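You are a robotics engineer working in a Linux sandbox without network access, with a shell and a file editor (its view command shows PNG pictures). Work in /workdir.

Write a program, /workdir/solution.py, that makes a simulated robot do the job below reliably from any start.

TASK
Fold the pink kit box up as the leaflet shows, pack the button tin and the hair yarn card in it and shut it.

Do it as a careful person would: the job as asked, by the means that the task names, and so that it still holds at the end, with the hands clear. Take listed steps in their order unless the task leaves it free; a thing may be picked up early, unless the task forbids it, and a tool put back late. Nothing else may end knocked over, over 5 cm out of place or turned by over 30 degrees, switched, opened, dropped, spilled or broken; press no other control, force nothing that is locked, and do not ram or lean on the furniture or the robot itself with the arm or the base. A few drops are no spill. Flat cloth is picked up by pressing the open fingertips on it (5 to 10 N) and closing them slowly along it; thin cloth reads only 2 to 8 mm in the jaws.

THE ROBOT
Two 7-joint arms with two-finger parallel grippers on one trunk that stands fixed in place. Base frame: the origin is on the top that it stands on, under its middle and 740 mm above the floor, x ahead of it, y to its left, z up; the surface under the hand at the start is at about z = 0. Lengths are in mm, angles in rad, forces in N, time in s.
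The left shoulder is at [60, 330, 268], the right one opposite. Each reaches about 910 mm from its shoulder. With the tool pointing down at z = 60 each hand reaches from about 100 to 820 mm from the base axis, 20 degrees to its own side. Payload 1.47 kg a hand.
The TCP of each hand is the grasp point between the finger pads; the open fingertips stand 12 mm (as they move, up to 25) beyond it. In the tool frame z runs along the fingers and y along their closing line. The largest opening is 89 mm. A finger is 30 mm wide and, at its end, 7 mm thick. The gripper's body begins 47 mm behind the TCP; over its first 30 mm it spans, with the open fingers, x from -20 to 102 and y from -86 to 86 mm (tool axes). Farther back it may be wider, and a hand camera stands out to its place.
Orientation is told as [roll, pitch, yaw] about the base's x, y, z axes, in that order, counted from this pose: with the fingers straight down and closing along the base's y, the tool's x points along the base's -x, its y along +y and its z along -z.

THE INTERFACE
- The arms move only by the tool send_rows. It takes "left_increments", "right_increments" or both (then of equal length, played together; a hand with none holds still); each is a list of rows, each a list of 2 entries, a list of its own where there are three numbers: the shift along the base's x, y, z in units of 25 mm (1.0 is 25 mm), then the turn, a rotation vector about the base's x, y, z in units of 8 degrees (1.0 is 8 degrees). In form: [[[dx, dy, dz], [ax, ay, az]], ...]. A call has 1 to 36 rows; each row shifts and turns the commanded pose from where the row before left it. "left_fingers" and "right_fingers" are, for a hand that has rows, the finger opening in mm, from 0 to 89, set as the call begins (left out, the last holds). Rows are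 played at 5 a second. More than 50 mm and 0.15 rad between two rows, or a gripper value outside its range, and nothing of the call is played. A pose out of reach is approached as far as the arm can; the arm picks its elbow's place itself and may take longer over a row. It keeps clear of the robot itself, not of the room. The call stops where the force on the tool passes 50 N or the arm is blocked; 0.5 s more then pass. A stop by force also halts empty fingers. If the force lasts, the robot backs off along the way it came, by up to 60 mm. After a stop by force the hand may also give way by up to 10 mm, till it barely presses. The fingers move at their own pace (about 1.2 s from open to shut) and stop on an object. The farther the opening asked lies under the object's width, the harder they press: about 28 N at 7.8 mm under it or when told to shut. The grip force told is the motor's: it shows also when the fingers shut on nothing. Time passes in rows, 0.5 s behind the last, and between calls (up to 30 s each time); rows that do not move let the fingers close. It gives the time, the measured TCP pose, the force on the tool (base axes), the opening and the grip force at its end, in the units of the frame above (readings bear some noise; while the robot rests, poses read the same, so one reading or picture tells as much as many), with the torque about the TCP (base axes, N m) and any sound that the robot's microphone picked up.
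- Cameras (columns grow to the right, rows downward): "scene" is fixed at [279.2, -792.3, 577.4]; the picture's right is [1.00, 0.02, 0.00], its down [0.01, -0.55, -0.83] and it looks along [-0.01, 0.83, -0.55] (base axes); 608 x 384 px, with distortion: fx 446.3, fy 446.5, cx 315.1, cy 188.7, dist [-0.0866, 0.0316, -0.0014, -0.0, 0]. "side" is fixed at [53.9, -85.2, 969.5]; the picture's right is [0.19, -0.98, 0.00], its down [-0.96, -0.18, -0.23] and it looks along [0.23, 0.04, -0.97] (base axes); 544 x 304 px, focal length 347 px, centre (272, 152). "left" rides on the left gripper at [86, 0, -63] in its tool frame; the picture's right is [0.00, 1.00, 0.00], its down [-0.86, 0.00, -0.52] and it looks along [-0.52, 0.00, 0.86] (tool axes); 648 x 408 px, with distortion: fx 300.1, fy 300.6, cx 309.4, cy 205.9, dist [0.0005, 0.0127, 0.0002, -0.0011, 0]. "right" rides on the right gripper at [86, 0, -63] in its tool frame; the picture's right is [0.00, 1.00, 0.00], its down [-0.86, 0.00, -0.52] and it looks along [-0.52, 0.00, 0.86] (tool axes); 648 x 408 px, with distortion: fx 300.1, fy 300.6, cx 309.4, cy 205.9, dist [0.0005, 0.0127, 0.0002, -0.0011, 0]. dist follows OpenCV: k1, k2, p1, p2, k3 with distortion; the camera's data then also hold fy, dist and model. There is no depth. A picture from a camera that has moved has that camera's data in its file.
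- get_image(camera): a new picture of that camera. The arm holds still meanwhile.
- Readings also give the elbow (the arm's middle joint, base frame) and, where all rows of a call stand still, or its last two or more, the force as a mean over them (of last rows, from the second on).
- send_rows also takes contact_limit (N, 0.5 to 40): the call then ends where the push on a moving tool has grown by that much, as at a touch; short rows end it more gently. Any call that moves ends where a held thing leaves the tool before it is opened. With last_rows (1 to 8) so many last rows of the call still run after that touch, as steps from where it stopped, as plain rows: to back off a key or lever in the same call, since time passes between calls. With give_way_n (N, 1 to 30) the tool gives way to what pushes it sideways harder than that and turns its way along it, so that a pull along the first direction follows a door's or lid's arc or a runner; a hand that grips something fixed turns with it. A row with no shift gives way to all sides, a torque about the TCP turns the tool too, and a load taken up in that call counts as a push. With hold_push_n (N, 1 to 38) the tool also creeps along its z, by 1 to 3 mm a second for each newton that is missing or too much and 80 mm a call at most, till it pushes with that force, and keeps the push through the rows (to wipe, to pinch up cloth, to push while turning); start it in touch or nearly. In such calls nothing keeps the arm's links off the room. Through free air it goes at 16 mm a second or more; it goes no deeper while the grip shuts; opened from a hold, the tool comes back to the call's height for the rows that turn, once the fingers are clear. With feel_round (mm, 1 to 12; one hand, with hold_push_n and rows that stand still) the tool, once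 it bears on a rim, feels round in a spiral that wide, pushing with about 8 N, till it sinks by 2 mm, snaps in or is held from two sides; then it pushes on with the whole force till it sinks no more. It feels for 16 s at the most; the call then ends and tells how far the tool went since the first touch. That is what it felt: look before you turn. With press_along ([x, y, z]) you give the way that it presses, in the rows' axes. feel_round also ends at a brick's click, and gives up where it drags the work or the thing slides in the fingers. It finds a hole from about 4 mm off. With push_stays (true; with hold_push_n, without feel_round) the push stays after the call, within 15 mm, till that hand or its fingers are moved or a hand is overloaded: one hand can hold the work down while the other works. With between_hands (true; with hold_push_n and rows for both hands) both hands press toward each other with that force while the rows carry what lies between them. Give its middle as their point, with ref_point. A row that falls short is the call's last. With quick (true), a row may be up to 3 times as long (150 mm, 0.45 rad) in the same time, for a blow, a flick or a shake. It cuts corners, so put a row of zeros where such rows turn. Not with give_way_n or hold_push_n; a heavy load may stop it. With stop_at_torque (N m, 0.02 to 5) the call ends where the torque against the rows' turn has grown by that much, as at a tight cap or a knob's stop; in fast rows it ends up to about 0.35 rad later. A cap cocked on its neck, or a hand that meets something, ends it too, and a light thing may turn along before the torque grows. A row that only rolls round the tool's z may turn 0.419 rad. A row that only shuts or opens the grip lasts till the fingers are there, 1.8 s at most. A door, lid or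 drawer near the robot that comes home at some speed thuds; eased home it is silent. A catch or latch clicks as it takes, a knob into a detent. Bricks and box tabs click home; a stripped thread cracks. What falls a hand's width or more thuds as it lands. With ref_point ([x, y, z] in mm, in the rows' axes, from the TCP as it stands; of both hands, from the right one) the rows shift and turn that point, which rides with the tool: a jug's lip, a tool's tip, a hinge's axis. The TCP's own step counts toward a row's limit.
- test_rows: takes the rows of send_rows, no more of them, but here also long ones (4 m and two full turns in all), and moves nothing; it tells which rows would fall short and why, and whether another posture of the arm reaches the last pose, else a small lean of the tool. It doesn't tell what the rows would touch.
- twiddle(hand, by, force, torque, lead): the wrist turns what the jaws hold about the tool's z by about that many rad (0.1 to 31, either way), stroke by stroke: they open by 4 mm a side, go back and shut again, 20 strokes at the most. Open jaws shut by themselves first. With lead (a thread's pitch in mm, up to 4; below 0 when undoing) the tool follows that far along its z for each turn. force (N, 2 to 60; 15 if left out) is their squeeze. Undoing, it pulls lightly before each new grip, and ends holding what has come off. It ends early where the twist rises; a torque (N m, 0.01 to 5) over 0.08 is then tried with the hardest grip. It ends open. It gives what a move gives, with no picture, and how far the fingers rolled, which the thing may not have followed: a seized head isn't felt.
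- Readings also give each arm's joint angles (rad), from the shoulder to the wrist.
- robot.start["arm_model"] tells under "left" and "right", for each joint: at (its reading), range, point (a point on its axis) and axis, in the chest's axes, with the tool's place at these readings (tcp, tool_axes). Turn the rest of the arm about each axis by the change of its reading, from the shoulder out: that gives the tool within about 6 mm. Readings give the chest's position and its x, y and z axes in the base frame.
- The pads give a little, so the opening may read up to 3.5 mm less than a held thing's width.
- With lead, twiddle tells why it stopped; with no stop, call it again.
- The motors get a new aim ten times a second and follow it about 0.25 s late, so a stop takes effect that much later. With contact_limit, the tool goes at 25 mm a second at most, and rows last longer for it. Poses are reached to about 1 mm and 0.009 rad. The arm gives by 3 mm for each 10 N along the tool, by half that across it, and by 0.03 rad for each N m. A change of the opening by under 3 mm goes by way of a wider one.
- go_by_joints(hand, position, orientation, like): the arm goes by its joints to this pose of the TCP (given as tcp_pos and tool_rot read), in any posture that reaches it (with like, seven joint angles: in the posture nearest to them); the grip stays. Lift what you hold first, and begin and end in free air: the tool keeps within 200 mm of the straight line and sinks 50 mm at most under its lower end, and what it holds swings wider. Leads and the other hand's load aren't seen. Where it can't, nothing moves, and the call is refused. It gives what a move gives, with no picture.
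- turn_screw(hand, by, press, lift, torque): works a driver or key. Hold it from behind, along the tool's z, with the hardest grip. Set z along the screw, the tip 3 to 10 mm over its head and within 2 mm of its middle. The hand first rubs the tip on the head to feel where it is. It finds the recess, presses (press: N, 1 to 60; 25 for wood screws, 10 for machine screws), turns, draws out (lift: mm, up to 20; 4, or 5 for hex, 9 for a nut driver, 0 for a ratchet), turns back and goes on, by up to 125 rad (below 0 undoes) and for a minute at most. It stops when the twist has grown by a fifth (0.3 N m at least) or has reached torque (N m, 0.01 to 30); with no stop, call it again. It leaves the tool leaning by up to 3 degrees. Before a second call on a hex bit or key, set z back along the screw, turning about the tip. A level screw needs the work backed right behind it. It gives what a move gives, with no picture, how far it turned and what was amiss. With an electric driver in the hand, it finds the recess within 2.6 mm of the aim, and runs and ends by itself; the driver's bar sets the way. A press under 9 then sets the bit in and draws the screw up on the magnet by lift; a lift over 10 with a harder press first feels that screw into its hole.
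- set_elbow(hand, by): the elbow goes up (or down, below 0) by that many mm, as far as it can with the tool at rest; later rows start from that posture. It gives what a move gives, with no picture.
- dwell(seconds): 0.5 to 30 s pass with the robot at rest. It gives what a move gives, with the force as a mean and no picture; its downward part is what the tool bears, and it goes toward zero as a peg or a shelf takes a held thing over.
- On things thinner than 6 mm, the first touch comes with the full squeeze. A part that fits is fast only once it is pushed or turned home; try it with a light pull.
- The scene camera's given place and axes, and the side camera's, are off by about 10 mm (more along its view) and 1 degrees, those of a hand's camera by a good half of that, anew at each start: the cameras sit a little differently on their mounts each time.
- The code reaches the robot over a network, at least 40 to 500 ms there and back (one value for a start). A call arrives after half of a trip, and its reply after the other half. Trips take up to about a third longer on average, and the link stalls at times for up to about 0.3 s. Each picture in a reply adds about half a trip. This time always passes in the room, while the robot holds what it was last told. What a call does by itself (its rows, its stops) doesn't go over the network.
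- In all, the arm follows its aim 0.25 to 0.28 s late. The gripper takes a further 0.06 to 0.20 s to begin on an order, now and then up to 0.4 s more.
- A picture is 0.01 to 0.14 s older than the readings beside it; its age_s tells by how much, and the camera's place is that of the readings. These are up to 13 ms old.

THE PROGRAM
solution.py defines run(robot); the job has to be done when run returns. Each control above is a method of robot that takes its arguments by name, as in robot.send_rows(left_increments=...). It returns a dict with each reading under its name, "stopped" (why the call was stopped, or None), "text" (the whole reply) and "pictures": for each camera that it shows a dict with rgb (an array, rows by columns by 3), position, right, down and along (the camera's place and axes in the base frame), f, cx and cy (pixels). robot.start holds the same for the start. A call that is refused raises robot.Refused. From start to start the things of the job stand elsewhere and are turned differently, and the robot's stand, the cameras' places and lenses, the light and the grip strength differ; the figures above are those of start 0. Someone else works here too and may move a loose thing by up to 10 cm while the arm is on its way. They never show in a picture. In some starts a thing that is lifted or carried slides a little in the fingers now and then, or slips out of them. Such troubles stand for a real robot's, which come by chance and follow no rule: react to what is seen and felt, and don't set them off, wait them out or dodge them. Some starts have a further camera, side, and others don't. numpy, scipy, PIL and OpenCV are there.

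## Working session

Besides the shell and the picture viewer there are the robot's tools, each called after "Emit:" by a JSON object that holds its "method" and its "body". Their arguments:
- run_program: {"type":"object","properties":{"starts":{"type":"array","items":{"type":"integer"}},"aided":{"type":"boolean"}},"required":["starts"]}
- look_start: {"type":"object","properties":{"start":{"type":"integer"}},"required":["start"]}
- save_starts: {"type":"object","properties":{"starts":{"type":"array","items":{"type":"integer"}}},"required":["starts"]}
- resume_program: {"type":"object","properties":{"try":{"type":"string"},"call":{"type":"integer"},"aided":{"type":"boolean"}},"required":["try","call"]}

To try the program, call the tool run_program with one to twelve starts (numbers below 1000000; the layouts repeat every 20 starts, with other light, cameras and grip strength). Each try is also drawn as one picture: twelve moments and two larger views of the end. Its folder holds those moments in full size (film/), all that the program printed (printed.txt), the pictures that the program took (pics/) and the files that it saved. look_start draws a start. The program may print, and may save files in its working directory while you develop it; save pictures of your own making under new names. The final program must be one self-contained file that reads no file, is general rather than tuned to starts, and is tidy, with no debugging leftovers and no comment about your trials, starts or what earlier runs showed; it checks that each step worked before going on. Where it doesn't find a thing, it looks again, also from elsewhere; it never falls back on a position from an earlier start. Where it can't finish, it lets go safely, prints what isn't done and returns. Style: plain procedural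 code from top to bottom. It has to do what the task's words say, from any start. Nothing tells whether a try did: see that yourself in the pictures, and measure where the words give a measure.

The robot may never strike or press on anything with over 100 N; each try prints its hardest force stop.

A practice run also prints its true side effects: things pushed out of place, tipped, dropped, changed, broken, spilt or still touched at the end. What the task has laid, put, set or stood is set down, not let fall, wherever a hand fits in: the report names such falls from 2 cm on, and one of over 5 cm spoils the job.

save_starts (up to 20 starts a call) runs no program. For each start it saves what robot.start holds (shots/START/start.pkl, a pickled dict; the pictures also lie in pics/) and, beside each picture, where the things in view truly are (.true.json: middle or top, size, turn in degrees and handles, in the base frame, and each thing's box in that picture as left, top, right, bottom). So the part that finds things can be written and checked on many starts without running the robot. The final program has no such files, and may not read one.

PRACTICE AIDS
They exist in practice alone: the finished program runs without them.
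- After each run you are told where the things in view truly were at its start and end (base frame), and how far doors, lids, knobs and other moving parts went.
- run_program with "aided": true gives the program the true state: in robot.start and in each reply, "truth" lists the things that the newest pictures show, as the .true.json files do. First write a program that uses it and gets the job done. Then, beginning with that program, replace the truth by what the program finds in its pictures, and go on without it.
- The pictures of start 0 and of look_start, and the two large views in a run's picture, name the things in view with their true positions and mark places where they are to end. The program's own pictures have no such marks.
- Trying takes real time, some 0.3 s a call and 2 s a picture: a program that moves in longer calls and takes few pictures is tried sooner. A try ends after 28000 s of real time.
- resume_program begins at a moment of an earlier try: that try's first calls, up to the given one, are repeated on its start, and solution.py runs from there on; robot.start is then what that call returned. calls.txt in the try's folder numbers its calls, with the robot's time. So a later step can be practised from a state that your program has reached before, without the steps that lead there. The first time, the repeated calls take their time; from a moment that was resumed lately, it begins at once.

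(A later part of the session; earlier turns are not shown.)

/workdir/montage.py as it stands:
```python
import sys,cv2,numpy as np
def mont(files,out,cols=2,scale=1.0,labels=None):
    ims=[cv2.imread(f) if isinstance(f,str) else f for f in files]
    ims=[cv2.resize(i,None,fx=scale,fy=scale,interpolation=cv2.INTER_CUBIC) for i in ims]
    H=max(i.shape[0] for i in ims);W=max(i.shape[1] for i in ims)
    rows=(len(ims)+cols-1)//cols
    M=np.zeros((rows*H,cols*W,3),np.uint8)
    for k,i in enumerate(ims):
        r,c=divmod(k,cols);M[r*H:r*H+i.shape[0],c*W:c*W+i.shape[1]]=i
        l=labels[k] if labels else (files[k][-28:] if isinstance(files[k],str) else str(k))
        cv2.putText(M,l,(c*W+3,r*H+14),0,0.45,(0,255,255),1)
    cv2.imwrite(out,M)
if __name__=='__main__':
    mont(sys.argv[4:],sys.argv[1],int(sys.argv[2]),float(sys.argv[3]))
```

Emit:
{"method": "run_program", "body": {"starts": [0,3,4,6,9,10], "aided": true}}

```text
start 0: the program ran to its end; ended at 53 s after 24 calls; force stops 0; side effects: none; picture: runs/037_start0/film.png
truly, at the start (base frame, mm): pink kit box middle [216.0, 17.0, 2.0], turned 163.0 degrees; button tin middle [448.0, 39.0, 10.0], turned -126.0 degrees; pink kit box inside top [216.0, 15.0, 3.0], turned 163.0 degrees; hair yarn card middle [381.0, -122.0, 10.0], turned -110.0 degrees; kit box leaflet middle [607.0, -152.0, 133.0], turned -99.0 degrees; pink kit box left front ear middle [342.0, 85.0, 2.0], turned to -0.0 degrees (shut 90.0, open 0.0); thumb nut middle [370.0, 255.0, 8.0], turned -99.0 degrees; white mast rod middle [428.0, 337.0, 53.0], turned -99.0 degrees; thick mast rod middle [374.0, 345.0, 54.0], turned -99.0 degrees; pink kit box inner wall middle [261.0, 164.0, 2.0], turned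 to 0.0 degrees (shut 90.0, open 0.0); pink kit box wall top middle [253.0, 139.0, 2.0], turned to -0.0 degrees (shut 90.0, open 0.0); pink kit box left back ear middle [282.0, -108.0, 2.0], turned to 0.0 degrees (shut 90.0, open 0.0); pink kit box left side middle [312.0, -12.0, 2.0], turned to -0.0 degrees (shut 90.0, open 0.0); pink kit box front wall middle [246.0, 113.0, 2.0], turned to -0.0 degrees (shut 90.0, open 0.0); spool pin middle [320.0, 354.0, 40.0], turned -99.0 degrees; pink kit box left lid wing middle [244.0, -199.0, 2.0], turned to 0.0 degrees (shut 90.0, open 0.0)
truly, at the end (base frame, mm): pink kit box middle [216.0, 17.0, 2.0], turned 163.0 degrees; button tin middle [448.0, 39.0, 10.0], turned -126.0 degrees; pink kit box inside top [216.0, 15.0, 3.0], turned 163.0 degrees; hair yarn card middle [381.0, -122.0, 10.0], turned -110.0 degrees; thick mast rod middle [374.0, 345.0, 54.0], turned -99.0 degrees; white mast rod middle [428.0, 337.0, 53.0], turned -99.0 degrees; spool pin middle [320.0, 354.0, 40.0], turned -99.0 degrees; thumb nut middle [370.0, 255.0, 8.0], turned -99.0 degrees; spool pin middle [275.0, 361.0, 40.0], turned -99.0 degrees; pin block middle [329.0, 352.0, 10.0], turned -99.0 degrees; spool pin middle [231.0, 368.0, 40.0], turned -99.0 degrees; thread guide ring middle [244.0, 260.0, 6.0], turned -99.0 degrees; pink kit box inner wall middle [261.0, 164.0, 2.0], turned to 0.0 degrees (shut 90.0, open 0.0); pink kit box left front ear middle [342.0, 85.0, 2.0], turned to -0.0 degrees (shut 90.0, open 0.0); pink kit box wall top middle [253.0, 139.0, 2.0], turned to -0.0 degrees (shut 90.0, open 0.0); kit box leaflet middle [607.0, -152.0, 133.0], turned -99.0 degrees
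truly, parts that move: pink kit box left front ear turns from 90 (shut) to 0 (open) degrees: -0 at the start, -0 to -0 on the way, -0 at the end; pink kit box inner wall turns from 90 (shut) to 0 (open) degrees: 0 at the start, 0 to 0 on the way, 0 at the end; pink kit box wall top turns from 90 (shut) to 0 (open) degrees: -0 at the start, -0 to -0 on the way, -0 at the end; pink kit box left back ear turns from 90 (shut) to 0 (open) degrees: 0 at the start, 0 to 0 on the way, 0 at the end; pink kit box left side turns from 90 (shut) to 0 (open) degrees: -0 at the start, -0 to -0 on the way, -0 at the end; pink kit box front wall turns from 90 (shut) to 0 (open) degrees: -0 at the start, -0 to -0 on the way, -0 at the end; pink kit box left lid wing turns from 90 (shut) to 0 (open) degrees: 0 at the start, 0 to 0 on the way, 0 at the end; pink kit box back wall turns from 90 (shut) to 0 (open) degrees: -0 at the start, -0 to -0 on the way, -0 at the end

start 3: the program ran to its end; ended at 50 s after 24 calls; force stops 0; side effects: none; picture: runs/037_start3/film.png
truly, at the start (base frame, mm): pink kit box middle [173.0, -74.0, 2.0], turned 148.0 degrees; button tin middle [429.0, 6.0, 10.0], turned -98.0 degrees; pink kit box inside top [172.0, -76.0, 3.0], turned 148.0 degrees; hair yarn card middle [323.0, -167.0, 10.0], turned -125.0 degrees; kit box leaflet middle [572.0, -188.0, 133.0], turned -99.0 degrees; pink kit box inner wall middle [255.0, 56.0, 2.0], turned to 0.0 degrees (shut 90.0, open 0.0); thumb nut middle [334.0, 220.0, 8.0], turned -99.0 degrees; pink kit box left front ear middle [313.0, -41.0, 2.0], turned to -0.0 degrees (shut 90.0, open 0.0); pink kit box wall top middle [241.0, 33.0, 2.0], turned to -0.0 degrees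 (shut 90.0, open 0.0); white mast rod middle [393.0, 301.0, 53.0], turned -99.0 degrees; pink kit box front wall middle [227.0, 11.0, 2.0], turned to -0.0 degrees (shut 90.0, open 0.0); thick mast rod middle [339.0, 310.0, 54.0], turned -99.0 degrees; spool pin middle [284.0, 319.0, 40.0], turned -99.0 degrees; thread guide ring middle [208.0, 224.0, 6.0], turned -99.0 degrees; pink kit box left side middle [258.0, -128.0, 2.0], turned to -0.0 degrees (shut 90.0, open 0.0); pink kit box right front ear middle [144.0, 66.0, 2.0], turned to -0.0 degrees (shut 90.0, open 0.0)
truly, at the end (base frame, mm): pink kit box middle [173.0, -74.0, 2.0], turned 148.0 degrees; button tin middle [429.0, 6.0, 10.0], turned -98.0 degrees; pink kit box inside top [172.0, -76.0, 3.0], turned 148.0 degrees; hair yarn card middle [323.0, -167.0, 10.0], turned -125.0 degrees; white mast rod middle [393.0, 301.0, 53.0], turned -99.0 degrees; thick mast rod middle [339.0, 310.0, 54.0], turned -99.0 degrees; thumb nut middle [334.0, 220.0, 8.0], turned -99.0 degrees; pin block middle [294.0, 317.0, 10.0], turned -99.0 degrees; kit box leaflet middle [572.0, -188.0, 133.0], turned -99.0 degrees; thread stand leaflet middle [648.0, 418.0, 133.0], turned -99.0 degrees; thread guide ring middle [208.0, 224.0, 6.0], turned -99.0 degrees; thread stand base middle [289.0, 475.0, 14.0], turned -99.0 degrees; pink kit box left back ear middle [205.0, -212.0, 2.0], turned to 0.0 degrees (shut 90.0, open 0.0); pink kit box inner wall middle [255.0, 56.0, 2.0], turned to 0.0 degrees (shut 90.0, open 0.0); green thread cone middle [467.0, 578.0, 43.0], turned -99.0 degrees; pink kit box left lid wing middle [143.0, -290.0, 2.0], turned to 0.0 degrees (shut 90.0, open 0.0)
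truly, parts that move: pink kit box inner wall turns from 90 (shut) to 0 (open) degrees: 0 at the start, 0 to 0 on the way, 0 at the end; pink kit box left front ear turns from 90 (shut) to 0 (open) degrees: -0 at the start, -0 to -0 on the way, -0 at the end; pink kit box wall top turns from 90 (shut) to 0 (open) degrees: -0 at the start, -0 to -0 on the way, -0 at the end; pink kit box front wall turns from 90 (shut) to 0 (open) degrees: -0 at the start, -0 to -0 on the way, -0 at the end; pink kit box left side turns from 90 (shut) to 0 (open) degrees: -0 at the start, -0 to -0 on the way, -0 at the end; pink kit box right front ear turns from 90 (shut) to 0 (open) degrees: -0 at the start, -0 to -0 on the way, -0 at the end; pink kit box left back ear turns from 90 (shut) to 0 (open) degrees: 0 at the start, 0 to 0 on the way, 0 at the end; pink kit box back wall turns from 90 (shut) to 0 (open) degrees: -0 at the start, -0 to -0 on the way, -0 at the end

start 4: the program crashed; ended at 0 s after 0 calls; force stops 0; side effects: none; picture: runs/037_start4/film.png
truly, at the start (base frame, mm): pink kit box middle [281.0, -170.0, 2.0], turned 146.0 degrees; button tin middle [481.0, -16.0, 10.0], turned -95.0 degrees; pink kit box inside top [280.0, -171.0, 3.0], turned 146.0 degrees; hair yarn card middle [463.0, -220.0, 10.0], turned -112.0 degrees; pink kit box inner wall middle [366.0, -42.0, 2.0], turned to 0.0 degrees (shut 90.0, open 0.0); bead doll leaflet middle [423.0, -750.0, 133.0], turned -99.0 degrees; pink kit box left lid wing middle [245.0, -384.0, 2.0], turned to 0.0 degrees (shut 90.0, open 0.0); thumb nut middle [440.0, 184.0, 8.0], turned -99.0 degrees; pink kit box wall top middle [351.0, -64.0, 2.0], turned to -0.0 degrees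 (shut 90.0, open 0.0); pink kit box left back ear middle [308.0, -308.0, 2.0], turned to 0.0 degrees (shut 90.0, open 0.0); doll wig middle [185.0, -505.0, 17.0], turned -124.0 degrees; pink kit box front wall middle [336.0, -86.0, 2.0], turned to -0.0 degrees (shut 90.0, open 0.0); pink kit box left front ear middle [421.0, -140.0, 2.0], turned to -0.0 degrees (shut 90.0, open 0.0); doll arm middle [232.0, -685.0, 40.0], turned 81.0 degrees; white mast rod middle [499.0, 266.0, 53.0], turned -99.0 degrees; thick mast rod middle [445.0, 275.0, 54.0], turned -99.0 degrees
truly, at the end (base frame, mm): pink kit box middle [281.0, -170.0, 2.0], turned 146.0 degrees; button tin middle [481.0, -16.0, 10.0], turned -95.0 degrees; pink kit box inside top [280.0, -171.0, 3.0], turned 146.0 degrees; hair yarn card middle [463.0, -220.0, 10.0], turned -112.0 degrees; pink kit box inner wall middle [366.0, -42.0, 2.0], turned to 0.0 degrees (shut 90.0, open 0.0); bead doll leaflet middle [423.0, -750.0, 133.0], turned -99.0 degrees; pink kit box left lid wing middle [245.0, -384.0, 2.0], turned to 0.0 degrees (shut 90.0, open 0.0); thumb nut middle [440.0, 184.0, 8.0], turned -99.0 degrees; pink kit box wall top middle [351.0, -64.0, 2.0], turned to -0.0 degrees (shut 90.0, open 0.0); pink kit box left back ear middle [308.0, -308.0, 2.0], turned to 0.0 degrees (shut 90.0, open 0.0); doll wig middle [185.0, -505.0, 17.0], turned -124.0 degrees; pink kit box front wall middle [336.0, -86.0, 2.0], turned to -0.0 degrees (shut 90.0, open 0.0); pink kit box left front ear middle [421.0, -140.0, 2.0], turned to -0.0 degrees (shut 90.0, open 0.0); doll arm middle [232.0, -685.0, 40.0], turned 81.0 degrees; white mast rod middle [499.0, 266.0, 53.0], turned -99.0 degrees; thick mast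 rod middle [445.0, 275.0, 54.0], turned -99.0 degrees
truly, parts that move: pink kit box inner wall turns from 90 (shut) to 0 (open) degrees: 0 at the start, 0 to 0 on the way, 0 at the end; pink kit box left lid wing turns from 90 (shut) to 0 (open) degrees: 0 at the start, 0 to 0 on the way, 0 at the end; pink kit box wall top turns from 90 (shut) to 0 (open) degrees: -0 at the start, -0 to -0 on the way, -0 at the end; pink kit box left back ear turns from 90 (shut) to 0 (open) degrees: 0 at the start, 0 to 0 on the way, 0 at the end; pink kit box front wall turns from 90 (shut) to 0 (open) degrees: -0 at the start, -0 to -0 on the way, -0 at the end; pink kit box left front ear turns from 90 (shut) to 0 (open) degrees: -0 at the start, -0 to -0 on the way, -0 at the end
collision ahead

start 6: the program ran to its end; ended at 50 s after 24 calls; force stops 0; side effects: none; picture: runs/037_start6/film.png
truly, at the start (base frame, mm): pink kit box middle [256.0, 39.0, 2.0], turned 137.0 degrees; button tin middle [434.0, 7.0, 10.0], turned -99.0 degrees; pink kit box inside top [255.0, 38.0, 3.0], turned 137.0 degrees; hair yarn card middle [344.0, -187.0, 10.0], turned -75.0 degrees; pink kit box inner wall middle [361.0, 152.0, 2.0], turned to 0.0 degrees (shut 90.0, open 0.0); pink kit box left front ear middle [399.0, 46.0, 2.0], turned to -0.0 degrees (shut 90.0, open 0.0); pink kit box wall top middle [343.0, 132.0, 2.0], turned to -0.0 degrees (shut 90.0, open 0.0); pink kit box front wall middle [324.0, 113.0, 2.0], turned to -0.0 degrees (shut 90.0, open 0.0); thumb nut middle [370.0, 255.0, 8.0], turned -99.0 degrees; white mast rod middle [428.0, 337.0, 53.0], turned -99.0 degrees; thick mast rod middle [374.0, 345.0, 54.0], turned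 -99.0 degrees; kit box leaflet middle [607.0, -152.0, 133.0], turned -99.0 degrees; pink kit box left side middle [330.0, -29.0, 2.0], turned to -0.0 degrees (shut 90.0, open 0.0); pink kit box right front ear middle [252.0, 182.0, 2.0], turned to -0.0 degrees (shut 90.0, open 0.0); spool pin middle [320.0, 354.0, 40.0], turned -99.0 degrees; thread guide ring middle [244.0, 260.0, 6.0], turned -99.0 degrees
truly, at the end (base frame, mm): pink kit box middle [256.0, 39.0, 2.0], turned 137.0 degrees; button tin middle [434.0, 7.0, 10.0], turned -99.0 degrees; pink kit box inside top [255.0, 38.0, 3.0], turned 137.0 degrees; hair yarn card middle [344.0, -187.0, 10.0], turned -75.0 degrees; white mast rod middle [428.0, 337.0, 53.0], turned -99.0 degrees; spool pin middle [275.0, 361.0, 40.0], turned -99.0 degrees; pin block middle [329.0, 352.0, 10.0], turned -99.0 degrees; spool pin middle [231.0, 368.0, 40.0], turned -99.0 degrees; pink kit box inner wall middle [361.0, 152.0, 2.0], turned to 0.0 degrees (shut 90.0, open 0.0); thread guide ring middle [244.0, 260.0, 6.0], turned -99.0 degrees; pink kit box wall top middle [343.0, 132.0, 2.0], turned to -0.0 degrees (shut 90.0, open 0.0); pink kit box right front ear middle [252.0, 182.0, 2.0], turned to -0.0 degrees (shut 90.0, open 0.0); pink kit box front wall middle [324.0, 113.0, 2.0], turned to -0.0 degrees (shut 90.0, open 0.0); kit box leaflet middle [607.0, -152.0, 133.0], turned -99.0 degrees; bead doll leaflet middle [352.0, -679.0, 133.0], turned -99.0 degrees; pink kit box left front ear middle [399.0, 46.0, 2.0], turned to -0.0 degrees (shut 90.0, open 0.0)
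truly, parts that move: pink kit box inner wall turns from 90 (shut) to 0 (open) degrees: 0 at the start, 0 to 0 on the way, 0 at the end; pink kit box left front ear turns from 90 (shut) to 0 (open) degrees: -0 at the start, -0 to -0 on the way, -0 at the end; pink kit box wall top turns from 90 (shut) to 0 (open) degrees: -0 at the start, -0 to -0 on the way, -0 at the end; pink kit box front wall turns from 90 (shut) to 0 (open) degrees: -0 at the start, -0 to -0 on the way, -0 at the end; pink kit box left side turns from 90 (shut) to 0 (open) degrees: -0 at the start, -0 to -0 on the way, -0 at the end; pink kit box right front ear turns from 90 (shut) to 0 (open) degrees: -0 at the start, -0 to -0 on the way, -0 at the end; pink kit box left back ear turns from 90 (shut) to 0 (open) degrees: 0 at the start, 0 to 0 on the way, 0 at the end; pink kit box back wall turns from 90 (shut) to 0 (open) degrees: -0 at the start, -0 to -0 on the way, -0 at the end

start 9: the program ran to its end; ended at 48 s after 24 calls; force stops 0; side effects: none; picture: runs/037_start9/film.png
truly, at the start (base frame, mm): pink kit box middle [330.0, 5.0, 2.0], turned 153.0 degrees; button tin middle [525.0, 47.0, 10.0], turned 41.0 degrees; pink kit box inside top [329.0, 4.0, 3.0], turned 153.0 degrees; hair yarn card middle [482.0, -102.0, 10.0], turned -108.0 degrees; pink kit box inner wall middle [400.0, 142.0, 2.0], turned to 0.0 degrees (shut 90.0, open 0.0); pink kit box wall top middle [388.0, 118.0, 2.0], turned to -0.0 degrees (shut 90.0, open 0.0); pink kit box left back ear middle [374.0, -129.0, 2.0], turned to 0.0 degrees (shut 90.0, open 0.0); pink kit box front wall middle [375.0, 94.0, 2.0], turned to -0.0 degrees (shut 90.0, open 0.0); pink kit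 box left front ear middle [466.0, 51.0, 2.0], turned to -0.0 degrees (shut 90.0, open 0.0); thumb nut middle [440.0, 255.0, 8.0], turned -99.0 degrees; pink kit box left lid wing middle [320.0, -212.0, 2.0], turned to 0.0 degrees (shut 90.0, open 0.0); pink kit box left side middle [419.0, -40.0, 2.0], turned to -0.0 degrees (shut 90.0, open 0.0); thick mast rod middle [445.0, 345.0, 54.0], turned -99.0 degrees; white mast rod middle [499.0, 337.0, 53.0], turned -99.0 degrees; pink kit box right front ear middle [287.0, 142.0, 2.0], turned to -0.0 degrees (shut 90.0, open 0.0); kit box leaflet middle [678.0, -152.0, 133.0], turned -99.0 degrees
truly, at the end (base frame, mm): pink kit box middle [330.0, 5.0, 2.0], turned 153.0 degrees; button tin middle [525.0, 47.0, 10.0], turned 41.0 degrees; pink kit box inside top [329.0, 4.0, 3.0], turned 153.0 degrees; hair yarn card middle [482.0, -102.0, 10.0], turned -108.0 degrees; thick mast rod middle [445.0, 345.0, 54.0], turned -99.0 degrees; white mast rod middle [499.0, 337.0, 53.0], turned -99.0 degrees; spool pin middle [301.0, 368.0, 40.0], turned -99.0 degrees; thumb nut middle [440.0, 255.0, 8.0], turned -99.0 degrees; pin block middle [400.0, 352.0, 10.0], turned -99.0 degrees; thread guide ring middle [315.0, 260.0, 6.0], turned -99.0 degrees; pink kit box inner wall middle [400.0, 142.0, 2.0], turned to 0.0 degrees (shut 90.0, open 0.0); pink kit box wall top middle [388.0, 118.0, 2.0], turned to -0.0 degrees (shut 90.0, open 0.0); pink kit box right front ear middle [287.0, 142.0, 2.0], turned to -0.0 degrees (shut 90.0, open 0.0); pink kit box front wall middle [375.0, 94.0, 2.0], turned to -0.0 degrees (shut 90.0, open 0.0); pink kit box left lid wing middle [320.0, -212.0, 2.0], turned to 0.0 degrees (shut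 90.0, open 0.0); doll wig middle [185.0, -434.0, 17.0], turned -124.0 degrees
truly, parts that move: pink kit box inner wall turns from 90 (shut) to 0 (open) degrees: 0 at the start, 0 to 0 on the way, 0 at the end; pink kit box wall top turns from 90 (shut) to 0 (open) degrees: -0 at the start, -0 to -0 on the way, -0 at the end; pink kit box left back ear turns from 90 (shut) to 0 (open) degrees: 0 at the start, 0 to 0 on the way, 0 at the end; pink kit box front wall turns from 90 (shut) to 0 (open) degrees: -0 at the start, -0 to -0 on the way, -0 at the end; pink kit box left front ear turns from 90 (shut) to 0 (open) degrees: -0 at the start, -0 to -0 on the way, -0 at the end; pink kit box left lid wing turns from 90 (shut) to 0 (open) degrees: 0 at the start, 0 to 0 on the way, 0 at the end; pink kit box left side turns from 90 (shut) to 0 (open) degrees: -0 at the start, -0 to -0 on the way, -0 at the end; pink kit box right front ear turns from 90 (shut) to 0 (open) degrees: -0 at the start, -0 to -0 on the way, -0 at the end

start 10: the program ran to its end; ended at 51 s after 24 calls; force stops 0; side effects: none; picture: runs/037_start10/film.png
truly, at the start (base frame, mm): pink kit box middle [185.0, -101.0, 2.0], turned -170.0 degrees; button tin middle [390.0, 6.0, 10.0], turned -73.0 degrees; pink kit box inside top [185.0, -103.0, 3.0], turned -170.0 degrees; hair yarn card middle [396.0, -154.0, 10.0], turned -131.0 degrees; kit box leaflet middle [572.0, -188.0, 133.0], turned -99.0 degrees; pink kit box left lid wing middle [308.0, -281.0, 2.0], turned to 0.0 degrees (shut 90.0, open 0.0); pink kit box left front ear middle [266.0, 17.0, 2.0], turned to -0.0 degrees (shut 90.0, open 0.0); pink kit box left back ear middle [301.0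, -182.0, 2.0], turned to 0.0 degrees (shut 90.0, open 0.0); thumb nut middle [334.0, 220.0, 8.0], turned -99.0 degrees; pink kit box lid flap middle [234.0, -382.0, 2.0], turned to 0.0 degrees (shut 90.0, open 0.0); pink kit box left side middle [284.0, -84.0, 2.0], turned to -0.0 degrees (shut 90.0, open 0.0); pink kit box lid middle [219.0, -293.0, 2.0], turned to 0.0 degrees (shut 90.0, open 0.0); white mast rod middle [393.0, 301.0, 53.0], turned -99.0 degrees; thick mast rod middle [339.0, 310.0, 54.0], turned -99.0 degrees; pink kit box wall top middle [163.0, 24.0, 2.0], turned to -0.0 degrees (shut 90.0, open 0.0); pink kit box front wall middle [168.0, -2.0, 2.0], turned to -0.0 degrees (shut 90.0, open 0.0)
truly, at the end (base frame, mm): pink kit box middle [185.0, -101.0, 2.0], turned -170.0 degrees; button tin middle [390.0, 6.0, 10.0], turned -73.0 degrees; pink kit box inside top [185.0, -103.0, 3.0], turned -170.0 degrees; hair yarn card middle [396.0, -154.0, 10.0], turned -131.0 degrees; thick mast rod middle [339.0, 310.0, 54.0], turned -99.0 degrees; thumb nut middle [334.0, 220.0, 8.0], turned -99.0 degrees; spool pin middle [240.0, 326.0, 40.0], turned -99.0 degrees; pin block middle [294.0, 317.0, 10.0], turned -99.0 degrees; pink kit box left lid wing middle [308.0, -281.0, 2.0], turned to 0.0 degrees (shut 90.0, open 0.0); kit box leaflet middle [572.0, -188.0, 133.0], turned -99.0 degrees; pink kit box lid flap middle [234.0, -382.0, 2.0], turned to 0.0 degrees (shut 90.0, open 0.0); thread stand leaflet middle [648.0, 418.0, 133.0], turned -99.0 degrees; thread guide ring middle [208.0, 224.0, 6.0], turned -99.0 degrees; pink kit box lid middle [219.0, -293.0, 2.0], turned to 0.0 degrees (shut 90.0, open 0.0); thread stand base middle [289.0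, 475.0, 14.0], turned -99.0 degrees; pink kit box left back ear middle [301.0, -182.0, 2.0], turned to 0.0 degrees (shut 90.0, open 0.0)
truly, parts that move: pink kit box left lid wing turns from 90 (shut) to 0 (open) degrees: 0 at the start, 0 to 0 on the way, 0 at the end; pink kit box left front ear turns from 90 (shut) to 0 (open) degrees: -0 at the start, -0 to -0 on the way, -0 at the end; pink kit box left back ear turns from 90 (shut) to 0 (open) degrees: 0 at the start, 0 to 0 on the way, 0 at the end; pink kit box lid flap turns from 90 (shut) to 0 (open) degrees: 0 at the start, 0 to 0 on the way, 0 at the end; pink kit box left side turns from 90 (shut) to 0 (open) degrees: -0 at the start, -0 to -0 on the way, -0 at the end; pink kit box lid turns from 90 (shut) to 0 (open) degrees: 0 at the start, 0 to 0 on the way, 0 at the end; pink kit box wall top turns from 90 (shut) to 0 (open) degrees: -0 at the start, -0 to -0 on the way, -0 at the end; pink kit box front wall turns from 90 (shut) to 0 (open) degrees: -0 at the start, -0 to -0 on the way, -0 at the end
```

```bash
cd /workdir; python3 montage.py v/a.png 3 0.9 $(ls runs/037_start6/pics/*.png | grep -v "000_" | grep -v scene); cat runs/037_start3/log.txt | cut -c1-220 | grep -v TRUTH; ls runs/037_start6/pics; for s in 0 3 6 9 10; do grep BOX runs/037_start$s/log.txt; done
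```

```text
[2] view | l 331.3 -52.3 231.1 e 1.3 -2.4 1.1 F 0.3 0.6 0.1  
   J l 0.8 0.3 -0.1 1.6 0.4 1.7 -2.5 el [163, 228, 527] r 1.2 -1.0 -0.9 2.2 -0.7 1.6 -2.6 el [16, -550, 462]
[4] view | l 460.0 -41.7 228.2 e -0.0 -1.7 -1.8 F 0.0 0.6 0.4  
   J l 0.7 0.5 -0.1 1.2 0.3 1.7 -2.5 el [207, 204, 492] r 1.2 -1.0 -0.9 2.2 -0.7 1.6 -2.6 el [18, -550, 460]
[6] view | l 331.3 -87.6 170.3 e 1.3 2.4 0.3 F -0.2 -0.3 -1.0  
   J l 1.2 0.1 -0.2 2.0 0.0 1.0 -0.6 el [103, 252, 550] r 1.2 -1.0 -0.9 2.2 -0.7 1.6 -2.6 el [15, -549, 463]
[8] view | l 358.9 0.7 150.1 e -1.2 0.8 0.1 F -0.1 -0.9 -0.1  
   J l 1.1 -0.0 -0.2 2.2 -0.0 0.9 0.8 el [90, 297, 560] r 1.2 -1.0 -0.9 2.2 -0.7 1.6 -2.6 el [15, -549, 463]
[10] view | l 300.4 10.7 190.9 e 0.5 0.7 0.9 F 0.0 -0.8 -0.1  
   J l 1.1 -0.2 -0.2 2.3 -0.0 1.1 2.5 el [64, 346, 564] r 1.2 -1.0 -0.9 2.2 -0.7 1.6 -2.6 el [15, -549, 463]
   J l 1.4 -0.9 -0.9 2.3 -0.6 1.5 -2.4 el [60, 532, 489] r 1.2 -1.0 -0.9 2.2 -0.7 1.6 -2.6 el [15, -549, 463]
[14] view | r 329.1 -90.4 233.9 e -0.9 -0.3 3.9 F 0.3 0.1 0.3  
   J l 1.4 -0.8 -0.9 2.3 -0.6 1.5 -2.4 el [60, 530, 486] r 2.2 -0.3 -1.6 1.9 0.1 1.6 -2.4 el [154, -364, 548]
[16] view | r 300.2 -18.4 167.0 e 0.2 1.6 -3.0 F 0.6 -0.2 -0.6  
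   J l 1.4 -0.8 -0.9 2.3 -0.6 1.5 -2.4 el [60, 530, 486] r 1.6 -0.3 -0.7 2.4 -0.2 1.0 -0.5 el [93, -364, 561]
[18] view | r 360.4 -120.3 151.0 e 0.3 -0.3 1.0 F -0.8 0.3 -0.7  
   J l 1.4 -0.8 -0.9 2.3 -0.6 1.5 -2.4 el [60, 530, 486] r 1.2 -0.3 -0.6 2.5 -0.2 0.9 0.8 el [66, -390, 559]
[20] view | r 329.6 -121.2 188.4 e -0.4 -1.2 -1.6 F 0.4 -0.5 0.6  
   J l 1.4 -0.8 -0.9 2.3 -0.6 1.5 -2.4 el [60, 530, 486] r 0.9 -0.4 -0.2 2.5 -0.1 1.1 2.3 el [22, -402, 555]
   J l 1.4 -0.8 -0.9 2.3 -0.6 1.5 -2.4 el [61, 531, 489] r 1.5 -1.3 -0.9 2.2 -0.9 1.9 -2.4 el [83, -608, 380]
   BOX 173.0 -74.0 -32.0
000_left.json
000_left.png
000_right.json
000_right.png
000_scene.json
000_scene.png
000_side.json
000_side.png
003_left.json
003_left.png
006_left.json
006_left.png
008_left.json
008_left.png
011_left.json
011_left.png
013_left.json
013_left.png
018_right.json
018_right.png
021_right.json
021_right.png
023_right.json
023_right.png
026_right.json
026_right.png
030_scene.json
030_scene.png
   BOX 216.0 17.0 -17.0
   BOX 173.0 -74.0 -32.0
   BOX 256.1 39.2 -42.9
   BOX 329.8 4.9 -27.0
   BOX 185.1 -100.8 9.9
```

View /workdir/v/a.png

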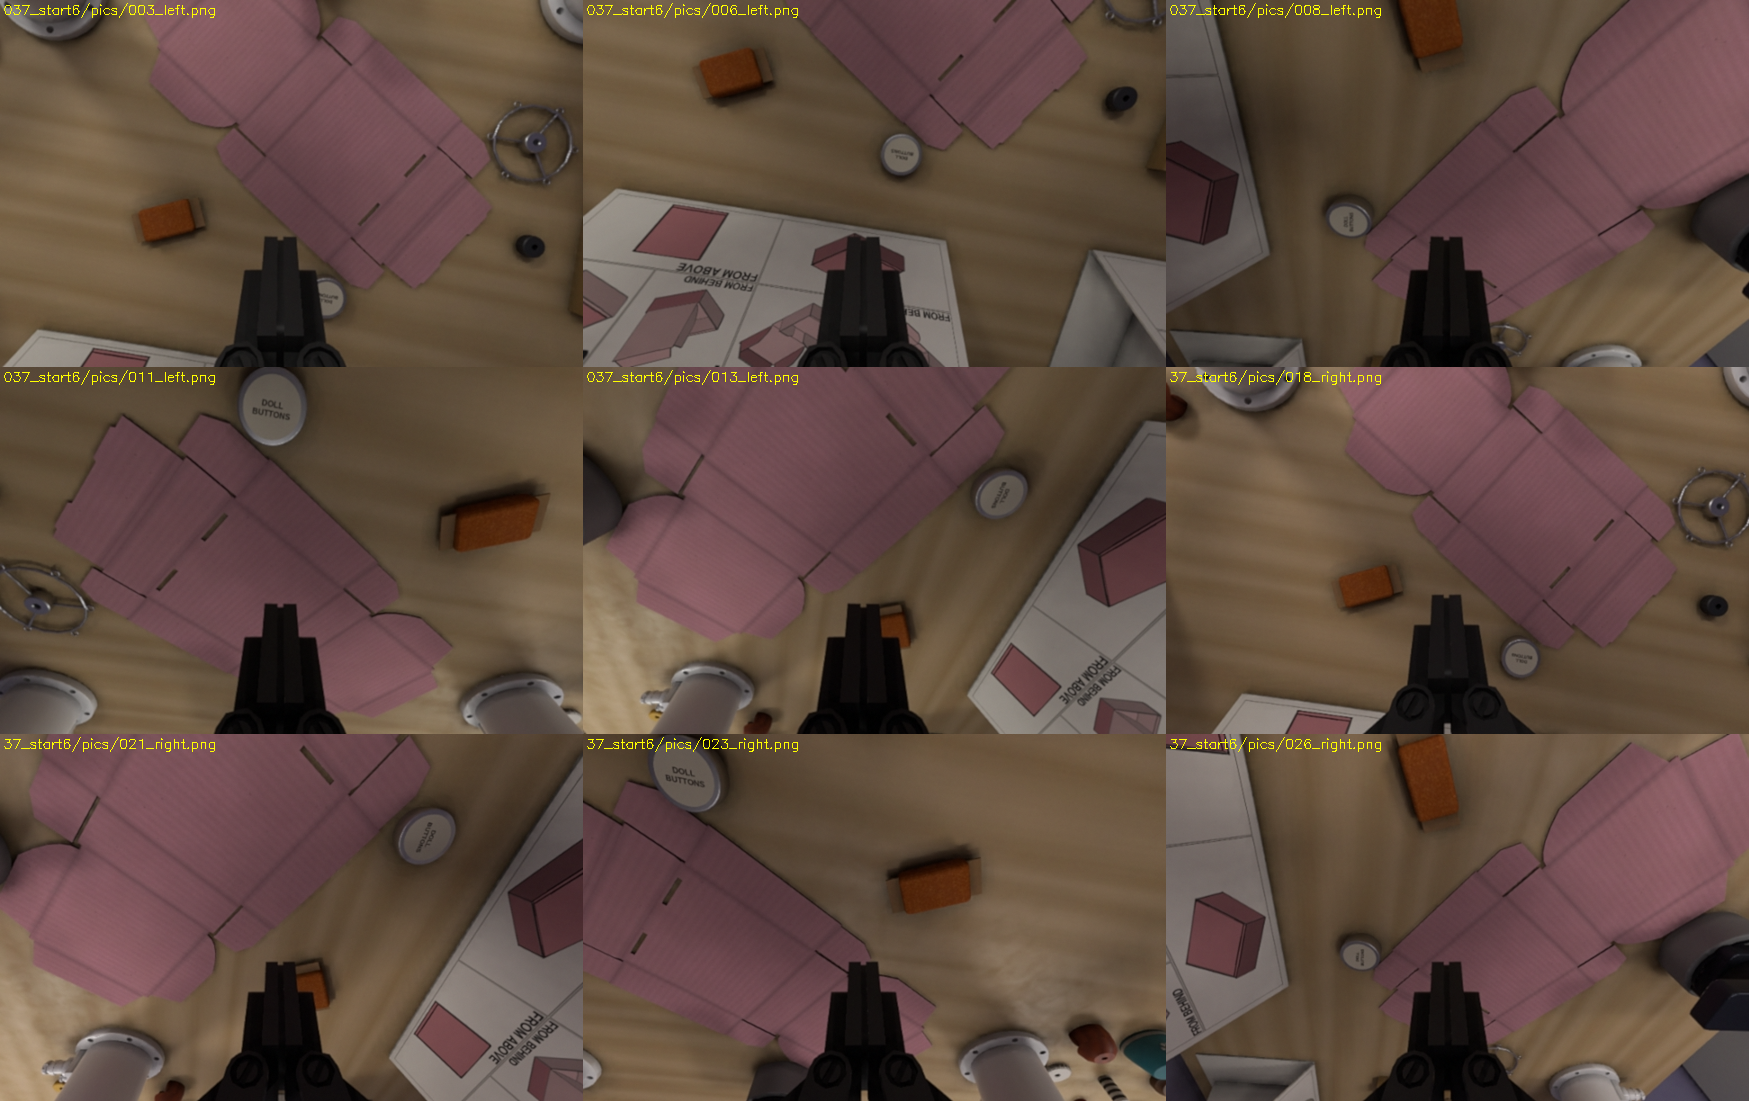

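```bash
cd /workdir; cat > /tmp/col.py <<'EOF'
import cv2,numpy as np,glob
tiles=[]
fs=[f'runs/037_start{s}/pics/003_left.png' for s in (0,3,6,9,10)]+[f'shots/{s}/pics/000_right.png' for s in (1,2,4,9,11,12,18)]+['runs/035_start7/pics/421_left.png','runs/035_start7/pics/422_right.png']+sorted(glob.glob('runs/036_start7/pics/*_left.png'))[:1]
for f in fs:
    im=cv2.GaussianBlur(cv2.imread(f)[:,:,::-1].astype(np.float32),(0,0),1)+3
    a=np.log(im[...,0]/im[...,1]);b=np.log(im[...,2]/im[...,1])
    H,_,_=np.histogram2d(b.ravel(),a.ravel(),bins=(250,200),range=((-1.5,1),(-0.5,1.5)))
    t=cv2.applyColorMap((np.clip(np.log1p(H)/7,0,1)*255).astype(np.uint8)[::-1],cv2.COLORMAP_JET)
    t=cv2.resize(t,None,fx=1.5,fy=1.5,interpolation=0)
    for v in (0,0.5,1): cv2.line(t,(int((v+0.5)*150),0),(int((v+0.5)*150),400),(90,90,90))
    for v in (-1,-0.5,0,0.5): cv2.line(t,(0,int((1-v)*150)),(400,int((1-v)*150)),(90,90,90))
    cv2.putText(t,f[4:20],(2,12),0,0.4,(255,255,255))
    tiles.append(t)
cv2.imwrite('v/a.png',np.vstack([np.hstack(tiles[i:i+5]) for i in (0,5,10)]))
EOF
python3 /tmp/col.py
```

```text
(no output)
```

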